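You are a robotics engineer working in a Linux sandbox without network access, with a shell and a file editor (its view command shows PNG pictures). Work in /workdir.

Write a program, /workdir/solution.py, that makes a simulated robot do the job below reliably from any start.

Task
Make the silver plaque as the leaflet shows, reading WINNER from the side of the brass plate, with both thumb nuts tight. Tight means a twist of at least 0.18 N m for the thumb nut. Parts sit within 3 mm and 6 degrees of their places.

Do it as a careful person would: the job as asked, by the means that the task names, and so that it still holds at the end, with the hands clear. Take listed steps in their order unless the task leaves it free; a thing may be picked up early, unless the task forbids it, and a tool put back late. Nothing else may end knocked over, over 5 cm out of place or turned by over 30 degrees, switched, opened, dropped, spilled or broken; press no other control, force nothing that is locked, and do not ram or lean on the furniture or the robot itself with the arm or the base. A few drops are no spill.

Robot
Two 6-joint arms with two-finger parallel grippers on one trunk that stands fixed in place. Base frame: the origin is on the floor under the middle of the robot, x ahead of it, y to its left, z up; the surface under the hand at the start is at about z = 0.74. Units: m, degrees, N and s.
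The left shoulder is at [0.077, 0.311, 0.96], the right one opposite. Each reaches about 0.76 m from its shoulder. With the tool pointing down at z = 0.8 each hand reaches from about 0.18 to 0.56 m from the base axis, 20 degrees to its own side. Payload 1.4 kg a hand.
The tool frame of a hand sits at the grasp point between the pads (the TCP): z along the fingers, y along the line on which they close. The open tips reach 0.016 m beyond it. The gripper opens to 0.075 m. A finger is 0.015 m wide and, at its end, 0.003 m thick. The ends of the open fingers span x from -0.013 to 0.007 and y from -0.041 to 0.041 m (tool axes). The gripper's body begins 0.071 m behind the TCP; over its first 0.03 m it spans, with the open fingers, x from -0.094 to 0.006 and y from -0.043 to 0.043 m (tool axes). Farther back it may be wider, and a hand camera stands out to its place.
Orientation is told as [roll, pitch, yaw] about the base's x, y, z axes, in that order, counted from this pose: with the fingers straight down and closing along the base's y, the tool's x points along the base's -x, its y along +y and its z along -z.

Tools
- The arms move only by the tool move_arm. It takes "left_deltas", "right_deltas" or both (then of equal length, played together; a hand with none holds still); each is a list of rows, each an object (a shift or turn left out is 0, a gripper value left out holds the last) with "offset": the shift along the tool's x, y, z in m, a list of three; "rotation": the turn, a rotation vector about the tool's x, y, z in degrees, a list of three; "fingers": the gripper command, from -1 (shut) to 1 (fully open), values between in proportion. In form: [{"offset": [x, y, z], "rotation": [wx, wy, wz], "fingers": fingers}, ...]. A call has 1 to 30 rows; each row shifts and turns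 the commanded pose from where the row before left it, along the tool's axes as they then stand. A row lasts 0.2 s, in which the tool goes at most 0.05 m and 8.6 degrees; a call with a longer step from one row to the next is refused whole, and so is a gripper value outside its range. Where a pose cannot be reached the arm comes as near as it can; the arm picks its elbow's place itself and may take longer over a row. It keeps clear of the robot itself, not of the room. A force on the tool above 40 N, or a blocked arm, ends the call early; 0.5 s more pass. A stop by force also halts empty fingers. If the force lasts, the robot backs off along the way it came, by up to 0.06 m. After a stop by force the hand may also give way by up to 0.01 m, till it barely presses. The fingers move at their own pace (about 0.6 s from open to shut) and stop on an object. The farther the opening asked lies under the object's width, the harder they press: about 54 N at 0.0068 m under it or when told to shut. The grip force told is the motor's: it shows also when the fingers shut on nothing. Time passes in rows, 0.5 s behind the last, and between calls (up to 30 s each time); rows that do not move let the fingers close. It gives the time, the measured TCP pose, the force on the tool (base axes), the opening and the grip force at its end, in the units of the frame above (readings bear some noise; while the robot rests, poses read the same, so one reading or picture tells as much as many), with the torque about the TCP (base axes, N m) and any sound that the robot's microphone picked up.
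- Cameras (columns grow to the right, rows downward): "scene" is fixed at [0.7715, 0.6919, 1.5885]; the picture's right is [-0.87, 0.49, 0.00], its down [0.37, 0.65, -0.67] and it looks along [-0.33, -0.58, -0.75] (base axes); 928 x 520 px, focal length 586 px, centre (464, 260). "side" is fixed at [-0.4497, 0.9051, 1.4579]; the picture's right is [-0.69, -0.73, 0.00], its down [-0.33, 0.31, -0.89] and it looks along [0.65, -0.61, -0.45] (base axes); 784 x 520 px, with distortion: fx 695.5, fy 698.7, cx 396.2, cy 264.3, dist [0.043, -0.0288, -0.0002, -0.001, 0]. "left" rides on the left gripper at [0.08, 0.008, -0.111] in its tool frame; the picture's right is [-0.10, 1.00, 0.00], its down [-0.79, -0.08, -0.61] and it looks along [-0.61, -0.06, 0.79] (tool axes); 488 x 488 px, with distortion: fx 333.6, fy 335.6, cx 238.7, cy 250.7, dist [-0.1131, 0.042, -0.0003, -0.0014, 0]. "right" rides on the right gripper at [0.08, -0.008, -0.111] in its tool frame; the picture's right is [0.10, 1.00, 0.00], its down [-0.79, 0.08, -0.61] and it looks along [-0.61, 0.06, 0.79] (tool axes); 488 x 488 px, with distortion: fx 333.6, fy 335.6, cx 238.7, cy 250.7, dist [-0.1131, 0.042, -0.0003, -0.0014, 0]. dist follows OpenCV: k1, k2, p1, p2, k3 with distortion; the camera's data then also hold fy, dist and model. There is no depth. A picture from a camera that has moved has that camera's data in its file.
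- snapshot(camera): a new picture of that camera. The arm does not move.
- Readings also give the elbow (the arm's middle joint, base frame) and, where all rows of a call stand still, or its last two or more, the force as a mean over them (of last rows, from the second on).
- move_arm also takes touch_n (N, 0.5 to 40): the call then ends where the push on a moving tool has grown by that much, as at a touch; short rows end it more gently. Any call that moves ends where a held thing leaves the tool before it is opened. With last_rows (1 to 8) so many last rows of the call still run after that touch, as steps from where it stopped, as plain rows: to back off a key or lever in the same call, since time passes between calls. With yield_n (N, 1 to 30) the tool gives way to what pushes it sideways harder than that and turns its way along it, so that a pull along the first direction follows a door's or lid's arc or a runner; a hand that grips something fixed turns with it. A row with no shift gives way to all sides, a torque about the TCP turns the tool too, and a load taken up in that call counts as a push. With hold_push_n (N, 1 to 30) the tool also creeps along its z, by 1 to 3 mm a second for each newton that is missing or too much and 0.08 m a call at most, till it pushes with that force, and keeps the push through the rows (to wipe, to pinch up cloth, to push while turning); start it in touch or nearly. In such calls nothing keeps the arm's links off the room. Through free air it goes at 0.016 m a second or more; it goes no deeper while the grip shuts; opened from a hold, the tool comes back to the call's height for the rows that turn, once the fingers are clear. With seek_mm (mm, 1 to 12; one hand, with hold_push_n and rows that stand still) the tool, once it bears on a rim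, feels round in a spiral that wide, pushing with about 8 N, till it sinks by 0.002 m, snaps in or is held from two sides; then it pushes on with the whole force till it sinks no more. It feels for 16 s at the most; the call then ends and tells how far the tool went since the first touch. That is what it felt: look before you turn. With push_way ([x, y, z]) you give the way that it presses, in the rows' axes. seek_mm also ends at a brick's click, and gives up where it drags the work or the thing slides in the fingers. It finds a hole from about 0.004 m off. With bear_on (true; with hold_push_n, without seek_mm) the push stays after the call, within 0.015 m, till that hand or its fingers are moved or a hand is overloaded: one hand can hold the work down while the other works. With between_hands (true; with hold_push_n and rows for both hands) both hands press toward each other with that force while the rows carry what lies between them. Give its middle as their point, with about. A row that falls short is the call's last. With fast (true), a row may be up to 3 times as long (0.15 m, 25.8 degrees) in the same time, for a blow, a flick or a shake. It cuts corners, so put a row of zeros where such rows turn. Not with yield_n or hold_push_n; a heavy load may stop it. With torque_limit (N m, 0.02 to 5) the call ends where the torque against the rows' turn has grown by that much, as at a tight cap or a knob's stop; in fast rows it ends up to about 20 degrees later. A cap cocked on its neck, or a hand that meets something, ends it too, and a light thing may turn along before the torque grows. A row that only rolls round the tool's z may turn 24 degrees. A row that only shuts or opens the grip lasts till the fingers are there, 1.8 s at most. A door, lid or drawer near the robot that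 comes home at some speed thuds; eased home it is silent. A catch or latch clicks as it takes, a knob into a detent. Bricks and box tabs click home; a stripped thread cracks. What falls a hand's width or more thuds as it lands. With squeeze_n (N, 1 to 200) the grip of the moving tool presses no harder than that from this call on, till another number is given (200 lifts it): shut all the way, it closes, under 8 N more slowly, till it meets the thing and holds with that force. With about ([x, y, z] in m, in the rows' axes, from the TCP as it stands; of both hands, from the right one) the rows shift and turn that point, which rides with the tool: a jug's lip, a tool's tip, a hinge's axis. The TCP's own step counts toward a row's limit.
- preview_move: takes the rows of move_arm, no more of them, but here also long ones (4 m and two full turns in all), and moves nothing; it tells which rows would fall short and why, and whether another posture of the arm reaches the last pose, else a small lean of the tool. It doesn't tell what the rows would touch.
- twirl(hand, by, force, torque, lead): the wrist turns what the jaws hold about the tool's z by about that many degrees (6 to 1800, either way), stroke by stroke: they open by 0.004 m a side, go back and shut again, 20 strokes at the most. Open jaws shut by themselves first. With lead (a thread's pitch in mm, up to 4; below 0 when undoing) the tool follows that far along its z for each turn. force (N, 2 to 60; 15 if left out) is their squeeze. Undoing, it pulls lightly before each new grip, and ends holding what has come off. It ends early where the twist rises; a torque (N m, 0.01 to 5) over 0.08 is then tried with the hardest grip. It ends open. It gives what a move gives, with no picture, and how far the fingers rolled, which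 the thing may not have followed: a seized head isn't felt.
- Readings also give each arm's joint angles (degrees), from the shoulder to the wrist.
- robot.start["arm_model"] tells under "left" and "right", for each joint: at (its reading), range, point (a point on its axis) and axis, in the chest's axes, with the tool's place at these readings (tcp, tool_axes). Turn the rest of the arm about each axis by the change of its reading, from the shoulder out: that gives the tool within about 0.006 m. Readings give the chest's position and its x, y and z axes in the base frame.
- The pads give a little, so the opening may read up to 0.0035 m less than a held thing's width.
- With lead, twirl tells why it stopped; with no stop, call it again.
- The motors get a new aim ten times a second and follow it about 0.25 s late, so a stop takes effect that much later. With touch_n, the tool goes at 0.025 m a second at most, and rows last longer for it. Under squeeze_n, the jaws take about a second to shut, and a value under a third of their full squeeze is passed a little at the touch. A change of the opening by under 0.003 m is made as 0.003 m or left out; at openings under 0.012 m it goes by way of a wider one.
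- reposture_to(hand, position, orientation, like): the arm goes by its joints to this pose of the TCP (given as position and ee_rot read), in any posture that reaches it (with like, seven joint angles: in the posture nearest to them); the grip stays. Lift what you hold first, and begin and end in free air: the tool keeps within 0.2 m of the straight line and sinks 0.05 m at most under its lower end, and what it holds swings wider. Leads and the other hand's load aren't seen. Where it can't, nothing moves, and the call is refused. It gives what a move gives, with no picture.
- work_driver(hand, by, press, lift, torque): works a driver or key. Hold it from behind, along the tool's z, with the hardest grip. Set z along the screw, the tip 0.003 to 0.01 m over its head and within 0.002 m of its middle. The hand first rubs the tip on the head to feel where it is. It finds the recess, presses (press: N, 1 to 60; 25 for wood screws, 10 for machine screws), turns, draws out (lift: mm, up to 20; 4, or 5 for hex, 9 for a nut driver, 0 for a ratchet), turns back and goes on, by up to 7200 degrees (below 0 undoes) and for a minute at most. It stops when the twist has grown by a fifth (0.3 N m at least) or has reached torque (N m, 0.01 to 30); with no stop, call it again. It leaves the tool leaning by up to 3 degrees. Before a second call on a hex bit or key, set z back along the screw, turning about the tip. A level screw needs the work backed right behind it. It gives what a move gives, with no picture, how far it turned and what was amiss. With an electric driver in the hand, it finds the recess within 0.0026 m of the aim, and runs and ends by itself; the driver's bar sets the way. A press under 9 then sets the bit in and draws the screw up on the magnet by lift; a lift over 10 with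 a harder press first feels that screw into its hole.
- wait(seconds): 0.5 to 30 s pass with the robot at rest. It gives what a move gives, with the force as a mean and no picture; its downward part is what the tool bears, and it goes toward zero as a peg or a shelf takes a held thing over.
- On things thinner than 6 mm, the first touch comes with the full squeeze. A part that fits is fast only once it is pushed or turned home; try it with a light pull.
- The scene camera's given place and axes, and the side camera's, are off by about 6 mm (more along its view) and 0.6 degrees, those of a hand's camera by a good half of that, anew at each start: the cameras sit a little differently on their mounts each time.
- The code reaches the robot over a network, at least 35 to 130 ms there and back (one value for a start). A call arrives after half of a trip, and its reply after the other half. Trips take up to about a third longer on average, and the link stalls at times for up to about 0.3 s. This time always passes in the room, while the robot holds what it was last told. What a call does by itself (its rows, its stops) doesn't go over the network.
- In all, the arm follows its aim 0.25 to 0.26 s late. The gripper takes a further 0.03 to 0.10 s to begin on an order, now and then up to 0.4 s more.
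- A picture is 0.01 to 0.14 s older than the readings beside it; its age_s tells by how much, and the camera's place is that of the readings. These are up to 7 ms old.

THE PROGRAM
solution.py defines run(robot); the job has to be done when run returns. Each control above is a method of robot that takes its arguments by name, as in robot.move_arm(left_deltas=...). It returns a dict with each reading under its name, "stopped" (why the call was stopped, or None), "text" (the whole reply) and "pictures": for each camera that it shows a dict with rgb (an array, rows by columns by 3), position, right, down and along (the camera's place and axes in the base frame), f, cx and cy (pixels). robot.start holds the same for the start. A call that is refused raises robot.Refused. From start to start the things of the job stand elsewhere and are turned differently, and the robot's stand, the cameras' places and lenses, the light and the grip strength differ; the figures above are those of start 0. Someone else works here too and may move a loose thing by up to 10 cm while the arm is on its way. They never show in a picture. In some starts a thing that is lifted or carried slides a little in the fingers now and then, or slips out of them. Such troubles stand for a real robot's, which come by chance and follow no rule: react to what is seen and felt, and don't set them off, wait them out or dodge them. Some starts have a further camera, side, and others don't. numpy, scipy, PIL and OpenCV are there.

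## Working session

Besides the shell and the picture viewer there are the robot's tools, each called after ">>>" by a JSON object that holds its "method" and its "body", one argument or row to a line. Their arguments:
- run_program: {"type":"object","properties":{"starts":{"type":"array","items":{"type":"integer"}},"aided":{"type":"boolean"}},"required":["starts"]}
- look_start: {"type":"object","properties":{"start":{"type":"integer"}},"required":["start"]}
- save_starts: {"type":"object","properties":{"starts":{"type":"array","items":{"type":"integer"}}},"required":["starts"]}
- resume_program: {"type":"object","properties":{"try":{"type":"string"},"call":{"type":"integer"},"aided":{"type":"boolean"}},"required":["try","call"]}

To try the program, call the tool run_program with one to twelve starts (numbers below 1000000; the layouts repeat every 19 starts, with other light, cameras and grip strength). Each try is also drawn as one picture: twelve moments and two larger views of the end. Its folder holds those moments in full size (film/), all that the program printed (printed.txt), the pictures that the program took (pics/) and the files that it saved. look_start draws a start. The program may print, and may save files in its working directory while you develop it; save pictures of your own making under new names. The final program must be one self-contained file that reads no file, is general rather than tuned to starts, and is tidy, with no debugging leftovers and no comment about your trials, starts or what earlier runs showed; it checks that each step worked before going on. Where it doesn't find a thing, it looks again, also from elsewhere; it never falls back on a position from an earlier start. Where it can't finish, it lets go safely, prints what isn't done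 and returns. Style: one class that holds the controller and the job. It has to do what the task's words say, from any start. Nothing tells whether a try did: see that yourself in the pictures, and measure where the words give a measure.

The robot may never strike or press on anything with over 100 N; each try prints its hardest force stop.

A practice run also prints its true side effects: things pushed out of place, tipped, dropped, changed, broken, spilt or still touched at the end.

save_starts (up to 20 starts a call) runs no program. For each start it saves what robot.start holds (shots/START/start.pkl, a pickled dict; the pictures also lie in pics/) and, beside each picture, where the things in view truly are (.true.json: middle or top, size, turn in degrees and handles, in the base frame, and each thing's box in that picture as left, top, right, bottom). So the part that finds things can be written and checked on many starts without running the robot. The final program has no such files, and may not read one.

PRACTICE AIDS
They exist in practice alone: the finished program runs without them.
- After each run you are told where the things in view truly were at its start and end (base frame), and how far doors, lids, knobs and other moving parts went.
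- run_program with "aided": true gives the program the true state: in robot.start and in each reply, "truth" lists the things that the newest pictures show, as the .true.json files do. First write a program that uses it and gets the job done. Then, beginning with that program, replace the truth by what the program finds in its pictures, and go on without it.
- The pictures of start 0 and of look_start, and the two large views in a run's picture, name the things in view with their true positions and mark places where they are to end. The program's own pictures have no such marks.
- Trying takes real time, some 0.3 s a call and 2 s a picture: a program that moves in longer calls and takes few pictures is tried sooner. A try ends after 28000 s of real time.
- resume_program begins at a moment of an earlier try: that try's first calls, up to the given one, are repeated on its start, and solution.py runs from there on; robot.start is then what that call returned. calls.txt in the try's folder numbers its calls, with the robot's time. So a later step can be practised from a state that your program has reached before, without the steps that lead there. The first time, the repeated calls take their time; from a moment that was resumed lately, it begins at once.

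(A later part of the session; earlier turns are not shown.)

```bash
cd /workdir; cat src/d_vision.py src/e_find.py
```

```text
    # ---------------------------------------------------------- edge fitting

    @staticmethod
    def make_view(hand, picture):
        """A picture with one image for each colour that edges are sought in."""
        rgb = np.float32(picture['rgb'])
        r, g, b = np.moveaxis(rgb, 2, 0)
        layers = [r - np.maximum(g, b), rgb.min(2), b - (r + g) / 2, r, g - b - np.abs(r - g) / 2, r - g, rgb]
        lens = np.array([[picture['f'], 0, picture['cx']], [0, picture['fy'], picture['cy']], [0, 0, 1]])
        return SimpleNamespace(hand=hand, camera=f'{hand} camera', rgb=rgb, lens=lens, soft={},
                               dist=np.array(picture['dist'], float), size=np.array(rgb.shape[1::-1]),
                               layers=[np.ascontiguousarray(np.maximum(layer, 0)) for layer in layers])

    @staticmethod
    def project(view, points):
        x, y = np.moveaxis(points[..., :2] / np.maximum(points[..., 2:], 1e-3), -1, 0)
        k1, k2, p1, p2 = view.dist[:4]
        square = np.minimum(x * x + y * y, 2)
        gain = 1 + k1 * square + k2 * square ** 2
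        bent = np.stack([x * gain + 2 * p1 * x * y + p2 * (square + 2 * x * x),
                         y * gain + 2 * p2 * x * y + p1 * (square + 2 * y * y)], -1)
        return bent * np.diag(view.lens)[:2] + view.lens[:2, 2]

    def back_project(self, view, pixels, height):
        """The points at this height in the base frame that the pixels show."""
        rays = cv2.undistortPoints(np.array(pixels, float).reshape(-1, 1, 2), view.lens, view.dist)[:, 0]
        camera = self.where(view.camera)
        rays = np.c_[rays, np.ones(len(rays))] @ camera[:3, :3].T
        return camera[:3, 3] + rays * (height - camera[2, 3]) / np.minimum(rays[:, 2:], -0.02)

    @staticmethod
    def hidden(points, planes, margin=0.0, skin=3 * MM):
        """Which points the solids hide from the origin; a margin makes the solids larger."""
        if not len(planes) or not len(points):
            return np.zeros(len(points), bool)
        slope = np.einsum('nk,hpk->nhp', points, planes[..., :3]) + 1e-12
        crossing = (margin - planes[..., 3]) / slope
        enter = np.where(slope < 0, crossing, 0).max(2)
        leave = np.where(slope > 0, crossing, np.inf).min(2)
        return (enter < np.minimum(leave, 1 - skin / np.linalg.norm(points, axis=1, keepdims=True))).any(1)

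    def blockers(self, view, name=None):
        """The solids of the hands, and those of all else but the named thing, in the camera's frame."""
        hands = [other for other, thing in self.things.items() if thing.kind in ('palm', 'finger -1', 'finger 1')]
        others = [other for other, thing in self.things.items() if other not in (name, *hands) and thing.kind != 'guard']
        return self.planes(hands, view.camera), self.planes(others, view.camera)

    def trace(self, view, edges, pose):
        """Edge samples in the camera's frame, their pixels, and their outward normals in the picture."""
        points, along = carry(pose, edges[:, :3]), edges[:, 3:6] @ pose[:3, :3].T
        points = points + unit(np.cross(points, along)) * edges[:, 12:13]
        pixels = self.project(view, points)
        tangents = unit(self.project(view, points + 0.1 * MM * along) - pixels)
        return points, pixels, tangents[:, ::-1] * [-1, 1]

    @staticmethod
    def slopes(view, pose, points, normals):
        """How far the pixels go along the normals for a step of the pose."""
        depth = points[:, 2:]
        pull = np.c_[normals, -(normals * points[:, :2]).sum(1, keepdims=True) / depth] * view.lens[0, 0] / depth
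        return np.c_[pull @ pose[:3, :3], np.cross(points - pose[:3, 3], pull) @ pose[:3, :3]]

    def visible(self, view, shape, pose, blockers):
        """The edge samples that the picture should show."""
        edges = shape.edges
        points, pixels, _ = self.trace(view, edges, pose)
        sight = unit(points) @ pose[:3, :3]
        seen, unseen = edges[:, 6:9], edges[:, 9:12]
        shown = (points[:, 2] > 0.03) & (pixels > 5).all(1) & (pixels < view.size - 6).all(1)
        shown &= (sight * seen).sum(1) <= -0.2 * np.abs(seen).max(1)
        shown &= (sight * unseen).sum(1) >= 0.1 * np.abs(unseen).max(1)
        for planes, margin in ((shape.solids @ inv(pose), -0.6 * MM), (blockers[0], 0.3 * MM), (blockers[1], 0)):
            shown[shown] = ~self.hidden(points[shown], planes, margin)
        return edges[shown]

    @staticmethod
    def contrast(colour, inside, outside):
        """How much two values differ, as a share of their level, in the way that an edge should."""
        if colour == ANY:
            return np.linalg.norm(inside - outside, axis=-1) / (np.maximum(inside, outside).max(-1) + 30)
        return (inside - outside) / (np.maximum(inside, outside) + 12)

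    def hunt(self, view, edges, pose, cov):
        """The pose that suits the picture best among ever closer random tries."""
        root = np.linalg.cholesky(cov + 1e-14 * np.eye(6))
        edges = edges[::len(edges) // 100 + 1]
        best, scale = np.zeros(6), 1.25
        for _ in range(5):
            now = pose @ step(root @ best)
            points, pixels, normals = self.trace(view, edges, now)
            moves = np.stack([self.slopes(view, now, points, np.tile(axis, (len(edges), 1))) @ root
                              for axis in np.eye(2)], 1)
            blur = scale * np.sqrt((moves ** 2).sum((1, 2)).mean())
            if blur < 1.5:
                break
            tries = self.random.normal(size=(int(np.clip(8 * blur ** 2, 300, 9000)), 6)) * scale
            tries[0] = 0
            spots = np.float32(pixels + (tries @ moves.reshape(-1, 6).T).reshape(len(tries), -1, 2))
            reach = int(np.clip(blur / 6, 2, 5))
            score = -0.004 * len(edges) * ((best + tries) ** 2).sum(1)
            for colour in np.unique(edges[:, 13]).astype(int):
                if (colour, reach) not in view.soft:
                    view.soft[colour, reach] = cv2.GaussianBlur(view.layers[colour], (0, 0), reach / 2)
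                chosen = edges[:, 13] == colour
                sides = [lookup(view.soft[colour, reach], spots[:, chosen] + way * reach * normals[chosen])
                         for way in (-1, 1)]
                score += np.minimum(self.contrast(colour, *sides), 0.35 if colour == ANY else 0.7).sum(1)
            best, scale = best + tries[score.argmax()], scale * 0.4
        return pose @ step(root @ best)

    def seek_edges(self, view, edges, pose, radius):
        """Where the picture has each edge within a radius of pixels, and whether it has it at all."""
        _, pixels, normals = self.trace(view, edges, pose)
        offsets = np.arange(-radius - 2.5, radius + 2.6, 0.5)
        lines = pixels[:, None] + normals[:, None] * offsets[:, None]
        offsets, found = offsets[5:-5], np.zeros(len(edges), bool)
        for colour in np.unique(edges[:, 13]).astype(int):
            chosen = np.flatnonzero(edges[:, 13] == colour)
            along = (normals[chosen, ::-1] * [0.7, -0.7])[:, None]
            profile = sum(lookup(view.layers[colour], lines[chosen] + k * along) for k in (-1, 0, 1)) / 3
            drop = profile[:, :-2] - profile[:, 2:]
            drop = np.linalg.norm(drop, axis=-1) if colour == ANY else np.maximum(drop, 0)
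            wide = self.contrast(colour, profile[:, 1:-9], profile[:, 9:-1])
            peak = (drop[:, 4:-4] * np.clip(wide, 0, 0.5) * np.exp(-0.7 * (offsets / radius) ** 2)).argmax(1)
            rows = np.arange(len(chosen))
            near = drop[rows[:, None], peak[:, None] + np.arange(9)]
            weights = np.maximum(near - 0.3 * near[:, 4:5], 0)
            place = offsets[peak] + weights @ np.linspace(-2, 2, 9) / (weights.sum(1) + 1e-9)
            pixels[chosen] += normals[chosen] * (place - EDGE_BLOOM[colour])[:, None]
            found[chosen] = (near[:, 4] > 3) & (wide[rows, peak] > (0.1 if colour == ANY else 0.25))
        return pixels, normals, found

    def fit(self, view, shape, expected, cov, blockers):
        """Fits a model to the picture; None if too little of it is in sight."""
        edges = self.visible(view, shape, expected, blockers)
        if len(edges) < 14:
            return None
        pose = self.hunt(view, edges, expected, cov)
        prior = np.linalg.inv(cov + np.diag(spread(0.02, 0.005) ** 2))
        edges = self.visible(view, shape, pose, blockers)
        if len(edges) < 14:
            return None
        for radius in (4, 3, 2, 2):
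            targets, normals, found = self.seek_edges(view, edges, pose, radius)
            for _ in range(3):
                points, pixels, _ = self.trace(view, edges, pose)
                misses = ((pixels - targets) * normals).sum(1)
                slopes = self.slopes(view, pose, points, normals)
                weights = found / (1 + (misses / (0.3 * radius)) ** 2) / (0.3 ** 2 * max(1, found.sum() / 30))
                information, gradient = slopes.T * weights @ slopes, slopes.T * weights @ misses
                moved = gap(expected, pose)
                pose = pose @ step(-np.linalg.solve(information + prior, gradient + prior @ moved))
        good = found & (np.abs(misses) < 1)
        return SimpleNamespace(pose=pose, information=information, pull=information @ moved - gradient,
                               share=good.mean(), count=good.sum(), strain=moved @ prior @ moved,
                               edges=edges, targets=targets, normals=normals, misses=misses, found=found)

    def track(self, view, name, doubt=None):
        """Corrects the filter by a thing's look: True if seen, False if missing, None if out of sight."""
        thing = self.things[name]
        expected, jacobian = self.relative(view.camera, name)
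        blockers = self.blockers(view, name)
        if thing.kind == 'jaws':
            blockers = blockers[0][:0], blockers[1][:0]
        cov = jacobian @ self.cov @ jacobian.T + (0 if doubt is None else turned(doubt, thing.local))
        result = self.last = self.fit(view, thing.model, expected, cov, blockers)
        if result is None:
            return None
        if result.share < (0.5 if doubt is None else 0.6) or result.count < 12 or result.strain > 35:
            return False
        if thing.kind in STROKES and len(result.edges) > 0.7 * len(thing.model.edges):
            likeness = self.likeness(view, result.pose)
            if list(STROKES)[likeness.argmax()] != thing.kind:
                return False
        if doubt is not None:
            thing.local = thing.local @ inv(expected) @ result.pose
            self.loosen(name, doubt)
            return self.track(view, name)
        self.update(jacobian, result.information, result.pull)
        return True

    # --------------------------------------------------------- finding parts

    def loose(self, *kinds):
        """The tiles and nuts that lie about."""
        return [name for name, thing in self.things.items()
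                if thing.parent is None and thing.kind in (kinds or (*STROKES, 'nut'))]

    def middle(self, name):
        return carry(self.where(name), self.things[name].model.middle)[0]

    def ground(self, points):
        """The height of what a small part would lie on at these points."""
        names = [name for name in ('mat', 'rest', 'base', 'backing', 'window') if not self.root(name)]
        planes = self.planes(names)
        heights = np.arange(TABLE - 0.0005, TABLE + 0.06, MM)
        probes = np.ones((len(points), len(heights), 4))
        probes[..., :2], probes[..., 2] = np.array(points)[:, None, :2], heights
        inside = (np.einsum('nzk,hpk->nzhp', probes, planes).max(3) < 0).any(2)
        return np.where(inside, heights + 0.0005, TABLE).max(1)

    def likeness(self, view, poses):
        """How much tiles at these poses in the camera's frame look like each sign."""
        patches = lookup(view.layers[INK], self.project(view, carry(poses, TILE_GRID)))
        patches = unit(patches - patches.mean(-1, keepdims=True))
        return patches @ np.array([MODELS[kind].pattern for kind in STROKES]).T

    def lay(self, view, pixel, shape, turns, anchor):
        """Poses for a part that rests in each of these turns and shows its anchor point at the pixel."""
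        height = TABLE + 0.009
        for _ in range(2):
            height = self.ground(self.back_project(view, pixel, height + 0.015))[0]
        offsets = turns[:, :3, :3] @ anchor
        heights = height + offsets[:, 2] - carry(turns, shape.points)[..., 2].min(1)
        poses = turns.copy()
        poses[:, :3, 3] = self.back_project(view, np.tile(pixel, (len(turns), 1)), heights[:, None]) - offsets
        return poses

    @staticmethod
    def resting_doubt(pose, sideways, yaw):
        """A part that lies flat is sure in height and tilt; one that leans is not."""
        flat = abs(pose[2, 2]) > 0.9999
        return spread([sideways, sideways, 0.5 if flat else 4], [0.5 if flat else 7] * 2 + [yaw])

    def best_fit(self, view, guesses, sideways, yaw):
        """The best of some (kind, pose, bonus) guesses after fitting, as (score, kind, pose, doubt)."""
        camera, blockers = self.where(view.camera), self.blockers(view)
        best = (0, None, None, None)
        for kind, pose, bonus in guesses:
            doubt = self.resting_doubt(pose, sideways, yaw)
            result = self.fit(view, MODELS[kind], inv(camera) @ pose, turned(doubt, pose), blockers)
            if result is None or result.count < 25:
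                continue
            score = result.share + bonus - 0.003 * result.strain
            if kind in STROKES:
                score = (score + self.likeness(view, result.pose)[list(STROKES).index(kind)]) / 2
            if score > best[0]:
                best = score, kind, camera @ result.pose, self.resting_doubt(pose, 10, 10)
        return best

    def identify_tile(self, view, pixels):
        """Matches the outline of a blue patch, then the sign on it."""
        ways = circle(1) / np.linalg.norm(circle(1)[0])
        extent = (pixels @ ways.T).max(0) + 0.4
        centre = extent @ ways / 8
        shape = MODELS['L']
        poses = self.lay(view, centre, shape, TILE_TURNS, np.array([0, 0, 16 * MM]))
        seen = inv(self.where(view.camera)) @ poses
        corners = self.project(view, carry(seen, shape.points[1::2]))
        misfit = np.abs((corners @ ways.T).max(1) - extent).mean(1) / (extent - ways @ centre).mean()
        bonus = np.where(tilt_of(poses) < 1, 0, -0.06)
        facing = (seen[:, :3, 2] * unit(seen[:, :3, 3])).sum(1) < -0.25
        chosen = np.argsort(np.where(facing, misfit - bonus, np.inf))[:40]
        nudges = np.array([shift(x, y) for x, y in product((-1.3, 0, 1.3), repeat=2)])
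        likeness = self.likeness(view, seen[chosen, None] @ nudges) + bonus[chosen, None, None]
        guesses = {}
        for k, nudge, sign in zip(*np.unravel_index(np.argsort(-likeness, None)[:25], likeness.shape)):
            if likeness[k, nudge, sign] > 0.4:
                k = chosen[k]
                guesses.setdefault((sign, bonus[k]), (list(STROKES)[sign], poses[k] @ nudges[nudge], bonus[k]))
        return self.best_fit(view, list(guesses.values())[:4], 2, 6)

    def identify_nut(self, view, pixels):
        """Tries a nut standing, then on its head and on its side."""
        poses = self.lay(view, pixels.mean(0), MODELS['nut'], NUT_TURNS, np.array([0, 0, 14 * MM]))
        guesses = [('nut', pose, 0 if abs(pose[2, 2]) > 0.99 else -0.05) for pose in poses]
        best = self.best_fit(view, guesses[:2], 4, 8)
        return best if best[0] > 0.85 else max(best, self.best_fit(view, guesses[2:], 4, 8), key=lambda b: b[0])

    def patches(self, view, mask):
        """The pixels of those patches of a mask that could be a small part in the open."""
        count, labels, stats, centres = cv2.connectedComponentsWithStats(np.uint8(mask))
        pieces = [k for k in np.argsort(-stats[:, 4]) if k and stats[k, 4] >= 5]
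        camera, blockers = self.where(view.camera), self.blockers(view)
        screens = np.concatenate([blockers[0], self.planes(['leaflet'], view.camera)])
        while pieces:
            point = self.back_project(view, centres[pieces[0]], TABLE + 0.025)
            scale = view.lens[0, 0] * MM / np.linalg.norm(point - camera[:3, 3])
            group, centre = pieces[:1], centres[pieces[0]]
            for _ in range(2):
                group = pieces[:1] + [k for k in pieces[1:] if np.linalg.norm(centres[k] - centre) < 17 * scale]
                centre = (stats[group, :2].min(0) + (stats[group, :2] + stats[group, 2:4]).max(0)) / 2
            pieces = [k for k in pieces if k not in group]
            size = (stats[group, :2] + stats[group, 2:4]).max(0) - stats[group, :2].min(0)
            x, y, _ = carry(inv(self.where('bench')), point)[0] / MM
            if scale > 0.6 and 18 < size.max() / scale < 58 and stats[group, 4].sum() > 60 * scale ** 2 \
                    and abs(x) < 540 and -150 < y < 460 and not self.hidden(carry(inv(camera), point), screens)[0]:
                yield np.argwhere(np.isin(labels, group))[:, ::-1]

    def discover(self, view, known):
        """Adds the tiles and nuts that the picture shows besides the known things."""
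        r, g, b = np.moveaxis(cv2.GaussianBlur(view.rgb, (0, 0), 0.8), 2, 0)
        free = np.ones(r.shape, np.uint8)
        for name in known:
            self.blank_out(view, free, name)
        blue = (b - (r + g) / 2 > 0.36 * (b + 10)) & (b > 1.2 * g)
        brass = (g - b - 0.5 * np.abs(r - g) > 0.27 * (g + 10)) & (r > 0.7 * g)
        for mask, identify in ((blue, self.identify_tile), (brass, self.identify_nut)):
            for pixels in list(self.patches(view, mask & (free > 0)))[:8]:
                score, kind, pose, doubt = identify(view, pixels)
                self.trial = score, kind, pose, pixels.mean(0)
                if score < 0.68:
                    continue
                middle = carry(pose, MODELS[kind].middle)[0]
                for name in self.loose():
                    if name not in known and np.linalg.norm(self.middle(name) - middle) < 0.022:
                        self.forget(name)
                self.found += 1
                name = f'{kind} {self.found}'
                self.add(name, kind, None, pose, doubt)
                if self.track(view, name):
                    self.blank_out(view, free, name)
                    known.append(name)
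                else:
                    self.forget(name)

    def blank_out(self, view, mask, name):
        """Clears a mask where the thing shows blue or brass."""
        thing = self.things[name]
        patches = [thing.model.points] if hasattr(thing.model, 'middle') else []
        if name == 'base':
            patches = [cloud(oblong(124, 30, y=-47), 0, 1)] + [cloud(circle(6, x), 0, 30) for x in (-STUD, STUD)]
        for points in patches:
            points = carry(inv(self.where(view.camera)) @ self.where(name), points)
            if points[:, 2].min() > 0.02:
                hull = cv2.convexHull(np.int32(self.project(view, points).round()))
                cv2.fillConvexPoly(mask, hull, 0)
                cv2.polylines(mask, [hull], True, 0, 3)

    def snapshot(self, hand):
        picture = self.robot.snapshot(camera=hand)['pictures'][hand]
        view = self.make_view(hand, picture)
        self.fade_slack(hand)
        return view

    def study(self, view, search=True):
        """Tracks all that the picture shows; tells for each thing in sight whether it is there."""
        names = [f'{view.hand} jaws'] * (self.arms[view.hand].opening > OPEN - 0.6) + ['backing', 'window', 'base']
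        small = [name for name, thing in self.things.items() if hasattr(thing.model, 'middle')]
        camera = self.where(view.camera)[:3, 3]
        ranges = {name: np.linalg.norm(self.middle(name) - camera) for name in small}
        sights = {}
        for name in names + [name for name in small if ranges[name] < 0.5]:
            if hasattr(self.things[name], 'doubt') and self.things[name].doubt is not None:
                sights[name] = self.track(view, name, self.things[name].doubt)
            else:
                sights[name] = self.track(view, name)
            if sights[name] is False and name in self.loose() and ranges[name] < 0.3 \
                    and len(self.last.edges) > 0.4 * len(self.things[name].model.edges):
                self.forget(name)
        if search:
            known = [name for name in ['base', *small] if name in self.things
                     and (sights.get(name) is not False or name not in self.loose())]
            self.discover(view, known)
        return sights

    def look(self, hand, search=True):
        return self.study(self.snapshot(hand), search)
```

```bash
cd /workdir; cat src/f_move.py; cat dev/h.py dev/fake.py dev/off.py dev/mont.py; cat tmp/t6.py
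```

```text
    # ---------------------------------------------------------------- motion

    def call(self, control, **arguments):
        """Runs one of the robot's controls and takes in its readings."""
        self.state = getattr(self.robot, control)(**arguments)
        for hand in HANDS:
            self.take_readings(hand)
        return self.state

    def play(self, paths, openings=None, **options):
        """Sends joint aims, a list for each hand, as rows; False if the robot stopped early."""
        openings = openings or {}
        poses = {hand: [self.chain(hand, q)[0] for q in (self.arms[hand].aim, *path)] for hand, path in paths.items()}
        rows = {hand: [] for hand in paths}
        aims = {hand: [] for hand in paths}
        for k in range(max(map(len, paths.values()))):
            ends = {hand: [poses[hand][min(j, len(poses[hand]) - 1)] for j in (k, k + 1)] for hand in paths}
            gaps = {hand: gap(*ends[hand]) for hand in paths}
            parts = 1 + int(max(max(np.linalg.norm(six[:3]) / 0.049, np.linalg.norm(six[3:]) / (8.5 * DEG))
                                for six in gaps.values()))
            for hand, part in product(paths, range(parts)):
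                six = gap(step(gaps[hand] * part / parts), step(gaps[hand] * (part + 1) / parts))
                row = {'offset': six[:3].tolist(), 'rotation': (six[3:] / DEG).tolist()}
                if hand in openings:
                    row['fingers'] = float(np.clip(2 * openings[hand] / OPEN - 1, -1, 1))
                rows[hand].append(row)
                aims[hand].append(paths[hand][min(k, len(paths[hand]) - 1)])
        for first in range(0, len(next(iter(rows.values()))), 30):
            for hand in paths:
                self.arms[hand].aim = aims[hand][first:first + 30][-1]
            reply = self.call('move_arm', **{f'{hand}_deltas': rows[hand][first:first + 30] for hand in paths},
                              **options)
            if reply['stopped']:
                for hand in paths:
                    self.regain(hand)
                return False
        for hand in paths:
            self.arms[hand].aim = paths[hand][-1]
        return True

    def regain(self, hand):
        """After a stop the robot's aim is unknown: sets it to where the tool stands."""
        arm = self.arms[hand]
        arm.aim = arm.q.copy()
        try:
            self.call('reposture_to', hand=hand, position=self.state[f'{hand}_position'],
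                      orientation=self.state[f'{hand}_ee_rot'], like=self.state[f'{hand}_joint angles'])
        except self.robot.Refused:
            pass

    def lead(self, hand, path):
        """Aims that run ahead of a joint path by as much as friction holds each joint back."""
        arm = self.arms[hand]
        changes = np.diff([arm.q, *path], axis=0)
        return [self.bounded(hand, q + arm.lag * np.tanh(change / (0.02 * DEG))) for q, change in zip(path, changes)]

    def follow(self, paths, openings=None, **options):
        """Goes along joint paths, and learns from the arrival how much the joints lag."""
        starts = {hand: self.arms[hand].q for hand in paths}
        done = self.play({hand: self.lead(hand, path) for hand, path in paths.items()}, openings, **options)
        for hand, path in paths.items():
            arm = self.arms[hand]
            recent = path[-1] - [starts[hand], *path][max(0, len(path) - 3)]
            lag = (arm.aim - arm.q) * np.sign(recent)
            telling = done & (np.abs(recent) > 0.6 * DEG) & (lag > 0) & (lag < 2.5 * LAG)
            arm.lag = np.where(telling, arm.lag + 0.25 * (lag - arm.lag), arm.lag)
        return done

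    def line(self, hand, target, count):
        """Joint readings along the straight way from the tool's true pose to the target."""
        arm = self.arms[hand]
        start = self.where(hand)
        six = gap(start, target)
        push = np.tanh((self.angles(hand, target, arm.push) - arm.q) / (0.1 * DEG))
        return [self.angles(hand, start @ step(six * k / count), push) for k in range(1, count + 1)]

    def glide(self, targets, pace=6, openings=None, **options):
        """Moves the tools straight to true poses, by pace millimetres a row at most."""
        gaps = [gap(self.where(hand), target) for hand, target in targets.items()]
        count = 2 + int(max(np.linalg.norm(six * [1, 1, 1, 0.12, 0.12, 0.12]) for six in gaps) / (pace * MM))
        return self.follow({hand: self.line(hand, target, count) for hand, target in targets.items()},
                           openings, **options)

    def settle(self, hand, target, tolerance, tries=3):
        """Corrects the tool's position until it is within the tolerance (mm)."""
        for _ in range(tries):
            if np.linalg.norm(gap(self.where(hand), target)[:3]) < tolerance * MM:
                break
            self.glide({hand: target})
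        return np.linalg.norm(gap(self.where(hand), target)[:3]) / MM

    def fingers(self, openings, **options):
        return self.play({hand: [self.arms[hand].aim] for hand in openings}, openings, **options)

    def held(self, hand):
        return [name for name, thing in self.things.items()
                if thing.parent == hand and hasattr(thing.model, 'points')]

    def clearance(self, hand, poses, opening, ignore=(), only=None, load=True):
        """The least distance (mm) of the hand and its load from all else, for each tool pose."""
        fingers = FINGER_POINTS + [0, opening / 2 * MM, 0]
        points = np.vstack([fingers, fingers * [1, -1, 1], PALM_POINTS] + [
            carry(self.things[name].local, self.things[name].model.points) for name in self.held(hand) if load])
        planes = self.planes(only or [name for name in self.things if self.root(name) != hand and name not in ignore])
        least = []
        for pose in poses:
            near = planes[(planes @ pose[:, 3]).max(1) < 0.25] @ pose
            distances = (near[..., :3] @ points.T + near[..., 3:]).max(1)
            least.append(distances.min(initial=0.1) / MM)
        return np.array(least)

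    def hoist(self, hand, q, height):
        """The posture with the arm swung up at the shoulder until the tool is at that height."""
        q = q.copy()
        for _ in range(40):
            if self.actual(hand, q)[0][2, 3] >= height:
                break
            q = self.bounded(hand, q + np.array([0, -1, 0, 0.6, 0, 0]) * DEG)
        return q

    def route(self, hand, goal, opening):
        """A joint path to the goal: the lowest one that keeps clear, else the clearest."""
        start = self.arms[hand].q
        best = (-np.inf, None)
        for height in (0, 0.82, 0.85, 0.88, 0.93, 1.0):
            corners = [start, self.hoist(hand, start, height), self.hoist(hand, goal, height), goal]
            path = []
            for a, b in zip(corners, corners[1:]):
                count = int(np.ceil(np.abs((b - a) * [1.9, 1.9, 1.6, 1, 1, 1]).max() / (6.5 * DEG)))
                path += [a + (b - a) * k / count for k in range(1, count + 1)]
            path = path or [goal]
            poses = [self.actual(hand, q)[0] for q in (start, *path)]
            clear = self.clearance(hand, poses, opening)
            away = [np.linalg.norm(poses[end][:3, 3] - np.array(poses)[:, :3, 3], axis=1) / MM for end in (0, -1)]
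            needed = np.minimum(22, np.minimum(clear[0] + 0.3 * away[0], clear[-1] + 0.3 * away[1]) - 4)
            margin = (clear - needed).min()
            if margin > best[0]:
                best = margin, path
            if margin >= 0:
                break
        return best[1]

    def travel(self, targets, openings=None, **options):
        """Takes the tools round all obstacles to true poses."""
        paths = {}
        for hand, target in targets.items():
            opening = max(self.arms[hand].opening, (openings or {}).get(hand, 0))
            path = self.route(hand, self.angles(hand, target), opening)
            before = [self.arms[hand].q, *path][-2]
            paths[hand] = path[:-1] + [before + (path[-1] - before) * share for share in (0.6, 0.88, 1)]
        return self.follow(paths, openings, **options)

    def park(self, *hands):
        targets = {hand: shift(270, 450 * self.arms[hand].side, 950) @ DOWN for hand in hands}
        targets = {hand: pose for hand, pose in targets.items()
                   if np.linalg.norm(gap(self.where(hand), pose)[:3]) > 0.04}
        if targets:
            self.travel(targets)

    def vantage(self, hand, point, distance, facing=(0, 0, 1), yaw=None, tilt=None):
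        """A tool pose that shows the point from about that distance (m), with its cost."""
        count = 1500
        angles = self.random.uniform([-140, -40, -35], [140, 45, 35], (count, 3))
        poses = np.array([turn('z', z) @ turn('y', -y) @ turn('x', x) @ DOWN for z, y, x in angles])
        cameras = poses @ self.things[f'{hand} camera'].local
        rays = np.c_[self.random.uniform([-0.2, -0.4], [0.2, -0.12], (count, 2)), np.ones(count)]
        rays = unit((cameras[:, :3, :3] @ rays[..., None])[..., 0])
        ranges = distance * self.random.uniform(1, 1.7, count)
        poses[:, :3, 3] = point - rays * ranges[:, None] - cameras[:, :3, 3]
        q, cost = self.postures(hand, poses)
        cost = cost + 2 * ranges / distance - 4 * np.minimum(-rays @ facing, 0.9) \
            + 0.4 * np.abs(q - self.arms[hand].q).max(1)
        for wanted, angle in zip((yaw, tilt), angles.T):
            cost += 0 if wanted is None else np.abs(angle - wanted) / 15
        for k in np.argsort(cost)[:150]:
            if np.isfinite(cost[k]) and self.clearance(hand, poses[k:k + 1], OPEN)[0] > 30:
                return poses[k], cost[k]
        return None, np.inf

    def inspect(self, point, distance, hands=HANDS, **wishes):
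        """Looks at a point with the free hand that does it best."""
        options = {hand: self.vantage(hand, point, distance, **wishes) for hand in hands if not self.held(hand)}
        hand = min(options, key=lambda name: options[name][1], default=None)
        if hand is None or options[hand][0] is None:
            return {}
        self.park(*[other for other in HANDS if other != hand and not self.held(other)])
        self.travel({hand: options[hand][0]}, {hand: OPEN})
        return self.look(hand)

    # ----------------------------------------------------------------- survey

    def on_bench(self, x, y, z=0):
        """A point in the base frame, from millimetres along the row and away from the rest's middle."""
        return (self.where('bench') @ shift(x, y, z))[:3, 3]

    def find_bench(self, views):
        """Places the work's furniture by the red strip; False if the pictures do not show it."""
        points = []
        for view in views:
            r, g, b = np.moveaxis(cv2.GaussianBlur(view.rgb, (0, 0), 1), 2, 0)
            count, labels, stats, _ = cv2.connectedComponentsWithStats(np.uint8((r > 2 * g) & (r > 1.8 * b) & (r > 50)))
            if count > 1 and stats[1:, 4].max() > 1200:
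                pieces = 1 + np.flatnonzero(stats[1:, 4] > 0.3 * stats[1:, 4].max())
                points.append(self.back_project(view, np.argwhere(np.isin(labels, pieces))[:, ::-1], TABLE + 0.029))
        if not points:
            return False
        x = np.mean([np.median(cloud_[:, 0]) for cloud_ in points])
        low, high = np.percentile(np.vstack(points)[:, 1], [1, 99])
        if high - low < 0.28:
            return False
        self.add('bench', 'camera', None, shift(x / MM - 43, (low + high) / 2 / MM, TABLE / MM + 9) @ turn('z', -90),
                 spread([15, 15, 0.1], [0.02, 0.02, 1]))
        for name, y, z in (('rest', 0, 0), ('mat', 0, 0), ('leaflet', 0, 0),
                           ('window', -45, 12), ('backing', 43, 12), ('base', 171, 24)):
            sigma = spread([2, 2, 0.15], [0.1, 0.03, 0.5]) * bool(len(MODELS[name].edges))
            self.add(name, name, 'bench', shift(0, y, z), sigma)
        return True

    def calibrate(self):
        """Finds the work, and learns the arms' errors from the strips as seen in different postures."""
        for x, y in ((350, 190), (420, 150), (300, 260)):
            self.travel({hand: shift(x, y * self.arms[hand].side, 970) @ DOWN for hand in HANDS},
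                        dict.fromkeys(HANDS, OPEN))
            shots = [(self.snapshot(hand), self.state, self.arms[hand].aim) for hand in HANDS]
            if self.find_bench([shot[0] for shot in shots]):
                break
        else:
            raise RuntimeError('the strips were not found')
        prior = self.cov.copy()
        for view, _, _ in shots:
            self.study(view, search=False)
        for hand, other in (HANDS, HANDS[::-1]):
            side = self.arms[hand].side
            self.park(other)
            for along, distance, yaw, tilt in ((150, 0.24, 75, -10), (120, 0.2, 0, 30), (140, 0.19, -75, 0)):
                pose, _ = self.vantage(hand, self.on_bench(-side * along, 20, 20), distance, yaw=yaw * side, tilt=tilt)
                if pose is not None:
                    self.travel({hand: pose})
                    shots.append((self.snapshot(hand), self.state, self.arms[hand].aim))
                    self.study(shots[-1][0], search=False)
        now = self.state, {hand: self.arms[hand].aim for hand in HANDS}
        for search in (False, True):
            size = len(prior)
            self.cov[:size, :size] = prior
            for view, self.state, self.arms[view.hand].aim in shots:
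                self.take_readings(view.hand)
                self.fade_slack(view.hand)
                self.study(view, search=False)
        self.state = now[0]
        for hand in HANDS:
            self.arms[hand].aim = now[1][hand]
            self.take_readings(hand)

    def survey(self, hands=HANDS):
        """Looks over both sides of the mat for the tiles and nuts."""
        for hand in hands:
            for y, distance in ((-10, 0.26), (130, 0.26), (250, 0.26)):
                self.inspect(self.on_bench(-310 * self.arms[hand].side, y, 10), distance, [hand])

"""dev harness: logging, watchdog, checkpoints"""
import sys,os,pickle,time,faulthandler,traceback
sys.path.insert(0,'/workdir/dev')
from core import *
np.set_printoptions(precision=1,suppress=True,linewidth=190)
class Spy:
    def __init__(s,robot): s.r=robot; s.start=robot.start; s.Refused=robot.Refused; s.n=0; s.log=[]; s.truth={}; s.m=None
    def __getattr__(s,name):
        def f(**kw):
            s.n+=1;r=getattr(s.r,name)(**kw)
            for t in r.get('truth') or []: s.truth[t['name']+str(np.round(t.get('centre',[0]),1))]=t
            s.last_truth=r.get('truth')
            s.log.append(dict(n=s.n,kind=name,kw=kw,r={k:v for k,v in r.items() if k not in('pictures',)},aim={h:a.aim.copy() for h,a in s.m.arms.items()}))
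            if r.get('stopped'): print(s.n,name,'STOPPED',r['stopped'],'|',r['text'][:260].replace('\n',' '))
            return r
        return f
class Dev(PlaqueMaker):
    def __init__(s,robot,limit=1500,resume=None):
        faulthandler.dump_traceback_later(limit,exit=True,file=open('watchdog.txt','w'))
        s.t0=time.time();spy=Spy(robot);spy.m=s;os.makedirs('dbg',exist_ok=True)
        if resume:
            d=pickle.load(open(resume,'rb'));spy.n=d.pop('calls');s.__dict__.update(d);s.robot=spy;s.t0=time.time()
            for t in s.things.values(): t.model=MODELS[t.kind]
        else: super().__init__(spy)
    def say(s,*a): print(f'[{s.robot.n} t={s.state["time"]:.0f} real={time.time()-s.t0:.0f}]',*a,flush=True)
    def dump(s):
        d={k:v for k,v in s.__dict__.items() if k not in('robot','last','marks','things')};d['calls']=s.robot.n
        d['things']={n:SimpleNamespace(**{k:v for k,v in t.__dict__.items() if k!='model'}) for n,t in s.things.items()}
        return d
    def check(s,tag): pickle.dump(s.dump(),open(f'ck_{s.robot.n}.pkl','wb'));s.say('CHECKPOINT',tag)
    def snapshot(s,hand):
        v=super().snapshot(hand);v.n=s.robot.n
        d=s.dump();d['cov']=np.float64(d['cov']);d['view']=(hand,dict(rgb=v.rgb.astype(np.uint8),f=v.lens[0,0],fy=v.lens[1,1],cx=v.lens[0,2],cy=v.lens[1,2],dist=v.dist))
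        d['state']={k:x for k,x in d['state'].items() if k!='pictures'}
        pickle.dump(d,open(f'dbg/{v.n:04d}.pkl','wb'))
        return v
    def track(s,view,name,doubt=None):
        ok=super().track(view,name,doubt)
        if hasattr(view,'n') and s.last is not None: view.__dict__.setdefault('marks',{})[name]=(ok,s.last)
        return ok
    def study(s,view,*a,**k):
        out=super().study(view,*a,**k);s.paint(view);return out
    def paint(s,view):
        im=view.rgb.astype(np.uint8)[...,::-1].copy()
        for n,(ok,r) in getattr(view,'marks',{}).items():
            for u,e,f in zip(r.targets,r.misses,r.found):
                x,y=np.clip(np.round(u).astype(int),0,486);im[y:y+2,x:x+2]=(0,255,0) if f and abs(e)<1 and ok else (255,0,255)
            if 'jaws' not in n: cv2.putText(im,f'{n} {r.share:.2f}/{r.strain:.0f}',tuple(np.clip(np.round(r.targets.mean(0)).astype(int)+[-25,-14],10,440).tolist()),0,.38,(0,255,255) if ok else (0,0,255),1)
        cv2.imwrite(f'dbg/{view.n:04d}.jpg',im)
    def finish(s):
        pickle.dump(s.robot.log,open('log.pkl','wb'));s.say('END')
    def report(s):
        for n,t in s.things.items():
            if hasattr(t.model,'middle'):
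                T=s.where(n);print('  ',n,t.parent,s.middle(n)/MM,'yaw %.0f tilt %.0f'%(np.degrees(np.arctan2(T[1,0],T[0,0])),tilt_of(T)))
"""kinematic stand-in for the robot, to catch errors before a run"""
from off import *
import h
class Fake:
    class Refused(Exception): pass
    def __init__(s,n): s.start=pickle.load(open(f'/workdir/shots/{n}/start.pkl','rb'));s.m=None;s.t=0;s.calls=0
    def reply(s):
        r=dict(s.m.state);r['stopped']=None;r['time']=s.t
        for hand,a in s.m.arms.items():
            T=s.m.chain(hand,a.aim)[0];r[hand+'_position']=T[:3,3].tolist()
            from scipy.spatial.transform import Rotation as Rot
            r[hand+'_ee_rot']=Rot.from_matrix((T@DOWN)[:3,:3]).as_euler('xyz',degrees=True).tolist();r[hand+'_joint angles']=np.insert(a.aim/DEG,2,0).tolist()
        return r
    def move_arm(s,**kw):
        s.calls+=1;assert s.calls<3000
        for k in HANDS:
            for row in kw.get(k+'_deltas',[]): assert np.linalg.norm(row['offset'])<=.05 and np.linalg.norm(row['rotation'])<=8.6,row
        s.t+=.5+.2*max(len(kw.get(k+'_deltas',[])) for k in HANDS);return s.reply()
    def snapshot(s,camera): return dict(pictures=s.start['pictures'])
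"""offline replay helpers"""
import sys,pickle,time,json,glob; sys.path.insert(0,'/workdir/dev')
from core import *
from mont import mont
np.set_printoptions(precision=2,suppress=True,linewidth=190)
def loadpic(f):
    p=json.load(open(f[:-4]+'.json'));p['rgb']=cv2.imread(f)[:,:,::-1].copy();return p
def frames(run):
    L=pickle.load(open(f'/workdir/runs/{run}/log.pkl','rb'));out=[]
    files=[f for f in sorted(glob.glob(f'/workdir/runs/{run}/pics/*.png')) if '/000_' not in f]
    S=[l for l in L if l['kind']=='snapshot']
    for l,f in zip(S,files):
        h=l['kw']['camera']
        if h in HANDS: out.append((h,l['state'],l['cmd'][h],l.get('pic') or loadpic(f)))
    return out
def setstate(m,h,state,cmd):
    m.state=state;T=np.eye(4);T[:3,3]=cmd[0];T[:3,:3]=cmd[1]
    m.arms[h].aim=m.solve(lambda a:m.nominal(h,a),T,m.read_joints(h))[0];m.take_readings(h);m.fade_slack(h)
def draw(im,r,col=(0,255,0),k=1):
    if r is None: return
    for u,e,f in zip(r.targets,r.misses,r.found): cv2.circle(im,tuple(np.round((u+.5)*k-.5).astype(int)),1,col if f and abs(e)<1 else (255,0,255),-1)
def bench(m,xb,yc):
    m.add('bench','camera',None,shift((xb-.157)*1e3,yc*1e3,749)@turn('z',-90),spread([3,3,.1],[.02,.02,.3]))
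    for n,y,z,s in(('rest',0,0,1),('mat',0,0,1),('leaflet',0,0,1),('window',-45,12,1),('backing',43,12,1),('base',172,24,1)):
        m.add(n,n,'bench',shift(0,y,z),spread([2,2,.2],[.1,.03,.5]))
import cv2, numpy as np, sys
def mont(files, cols, out, scale=1.0, labels=None):
    ims=[]
    for i,f in enumerate(files):
        im=cv2.imread(f) if isinstance(f,str) else f
        if scale!=1: im=cv2.resize(im,None,fx=scale,fy=scale,interpolation=cv2.INTER_AREA if scale<1 else cv2.INTER_CUBIC)
        im=im.copy()
        t=labels[i] if labels else (f[-28:] if isinstance(f,str) else str(i))
        cv2.putText(im,t,(4,14),0,0.45,(0,0,0),3);cv2.putText(im,t,(4,14),0,0.45,(0,255,255),1)
        ims.append(im)
    h=max(i.shape[0] for i in ims);w=max(i.shape[1] for i in ims)
    rows=(len(ims)+cols-1)//cols
    M=np.zeros((rows*h,cols*w,3),np.uint8)
    for k,im in enumerate(ims):
        r,c=divmod(k,cols);M[r*h:r*h+im.shape[0],c*w:c*w+im.shape[1]]=im
    cv2.imwrite(out,M)
if __name__=='__main__':
    mont(sys.argv[4:],int(sys.argv[1]),sys.argv[3],float(sys.argv[2]))
import sys; sys.path.insert(0,'../dev')
from fake import *
f=Fake(1);m=h.Dev(f,100);f.m=m
m.calibrate();m.say(m.where('bench')[:3,3]);m.survey();m.say('ok');m.report()
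```

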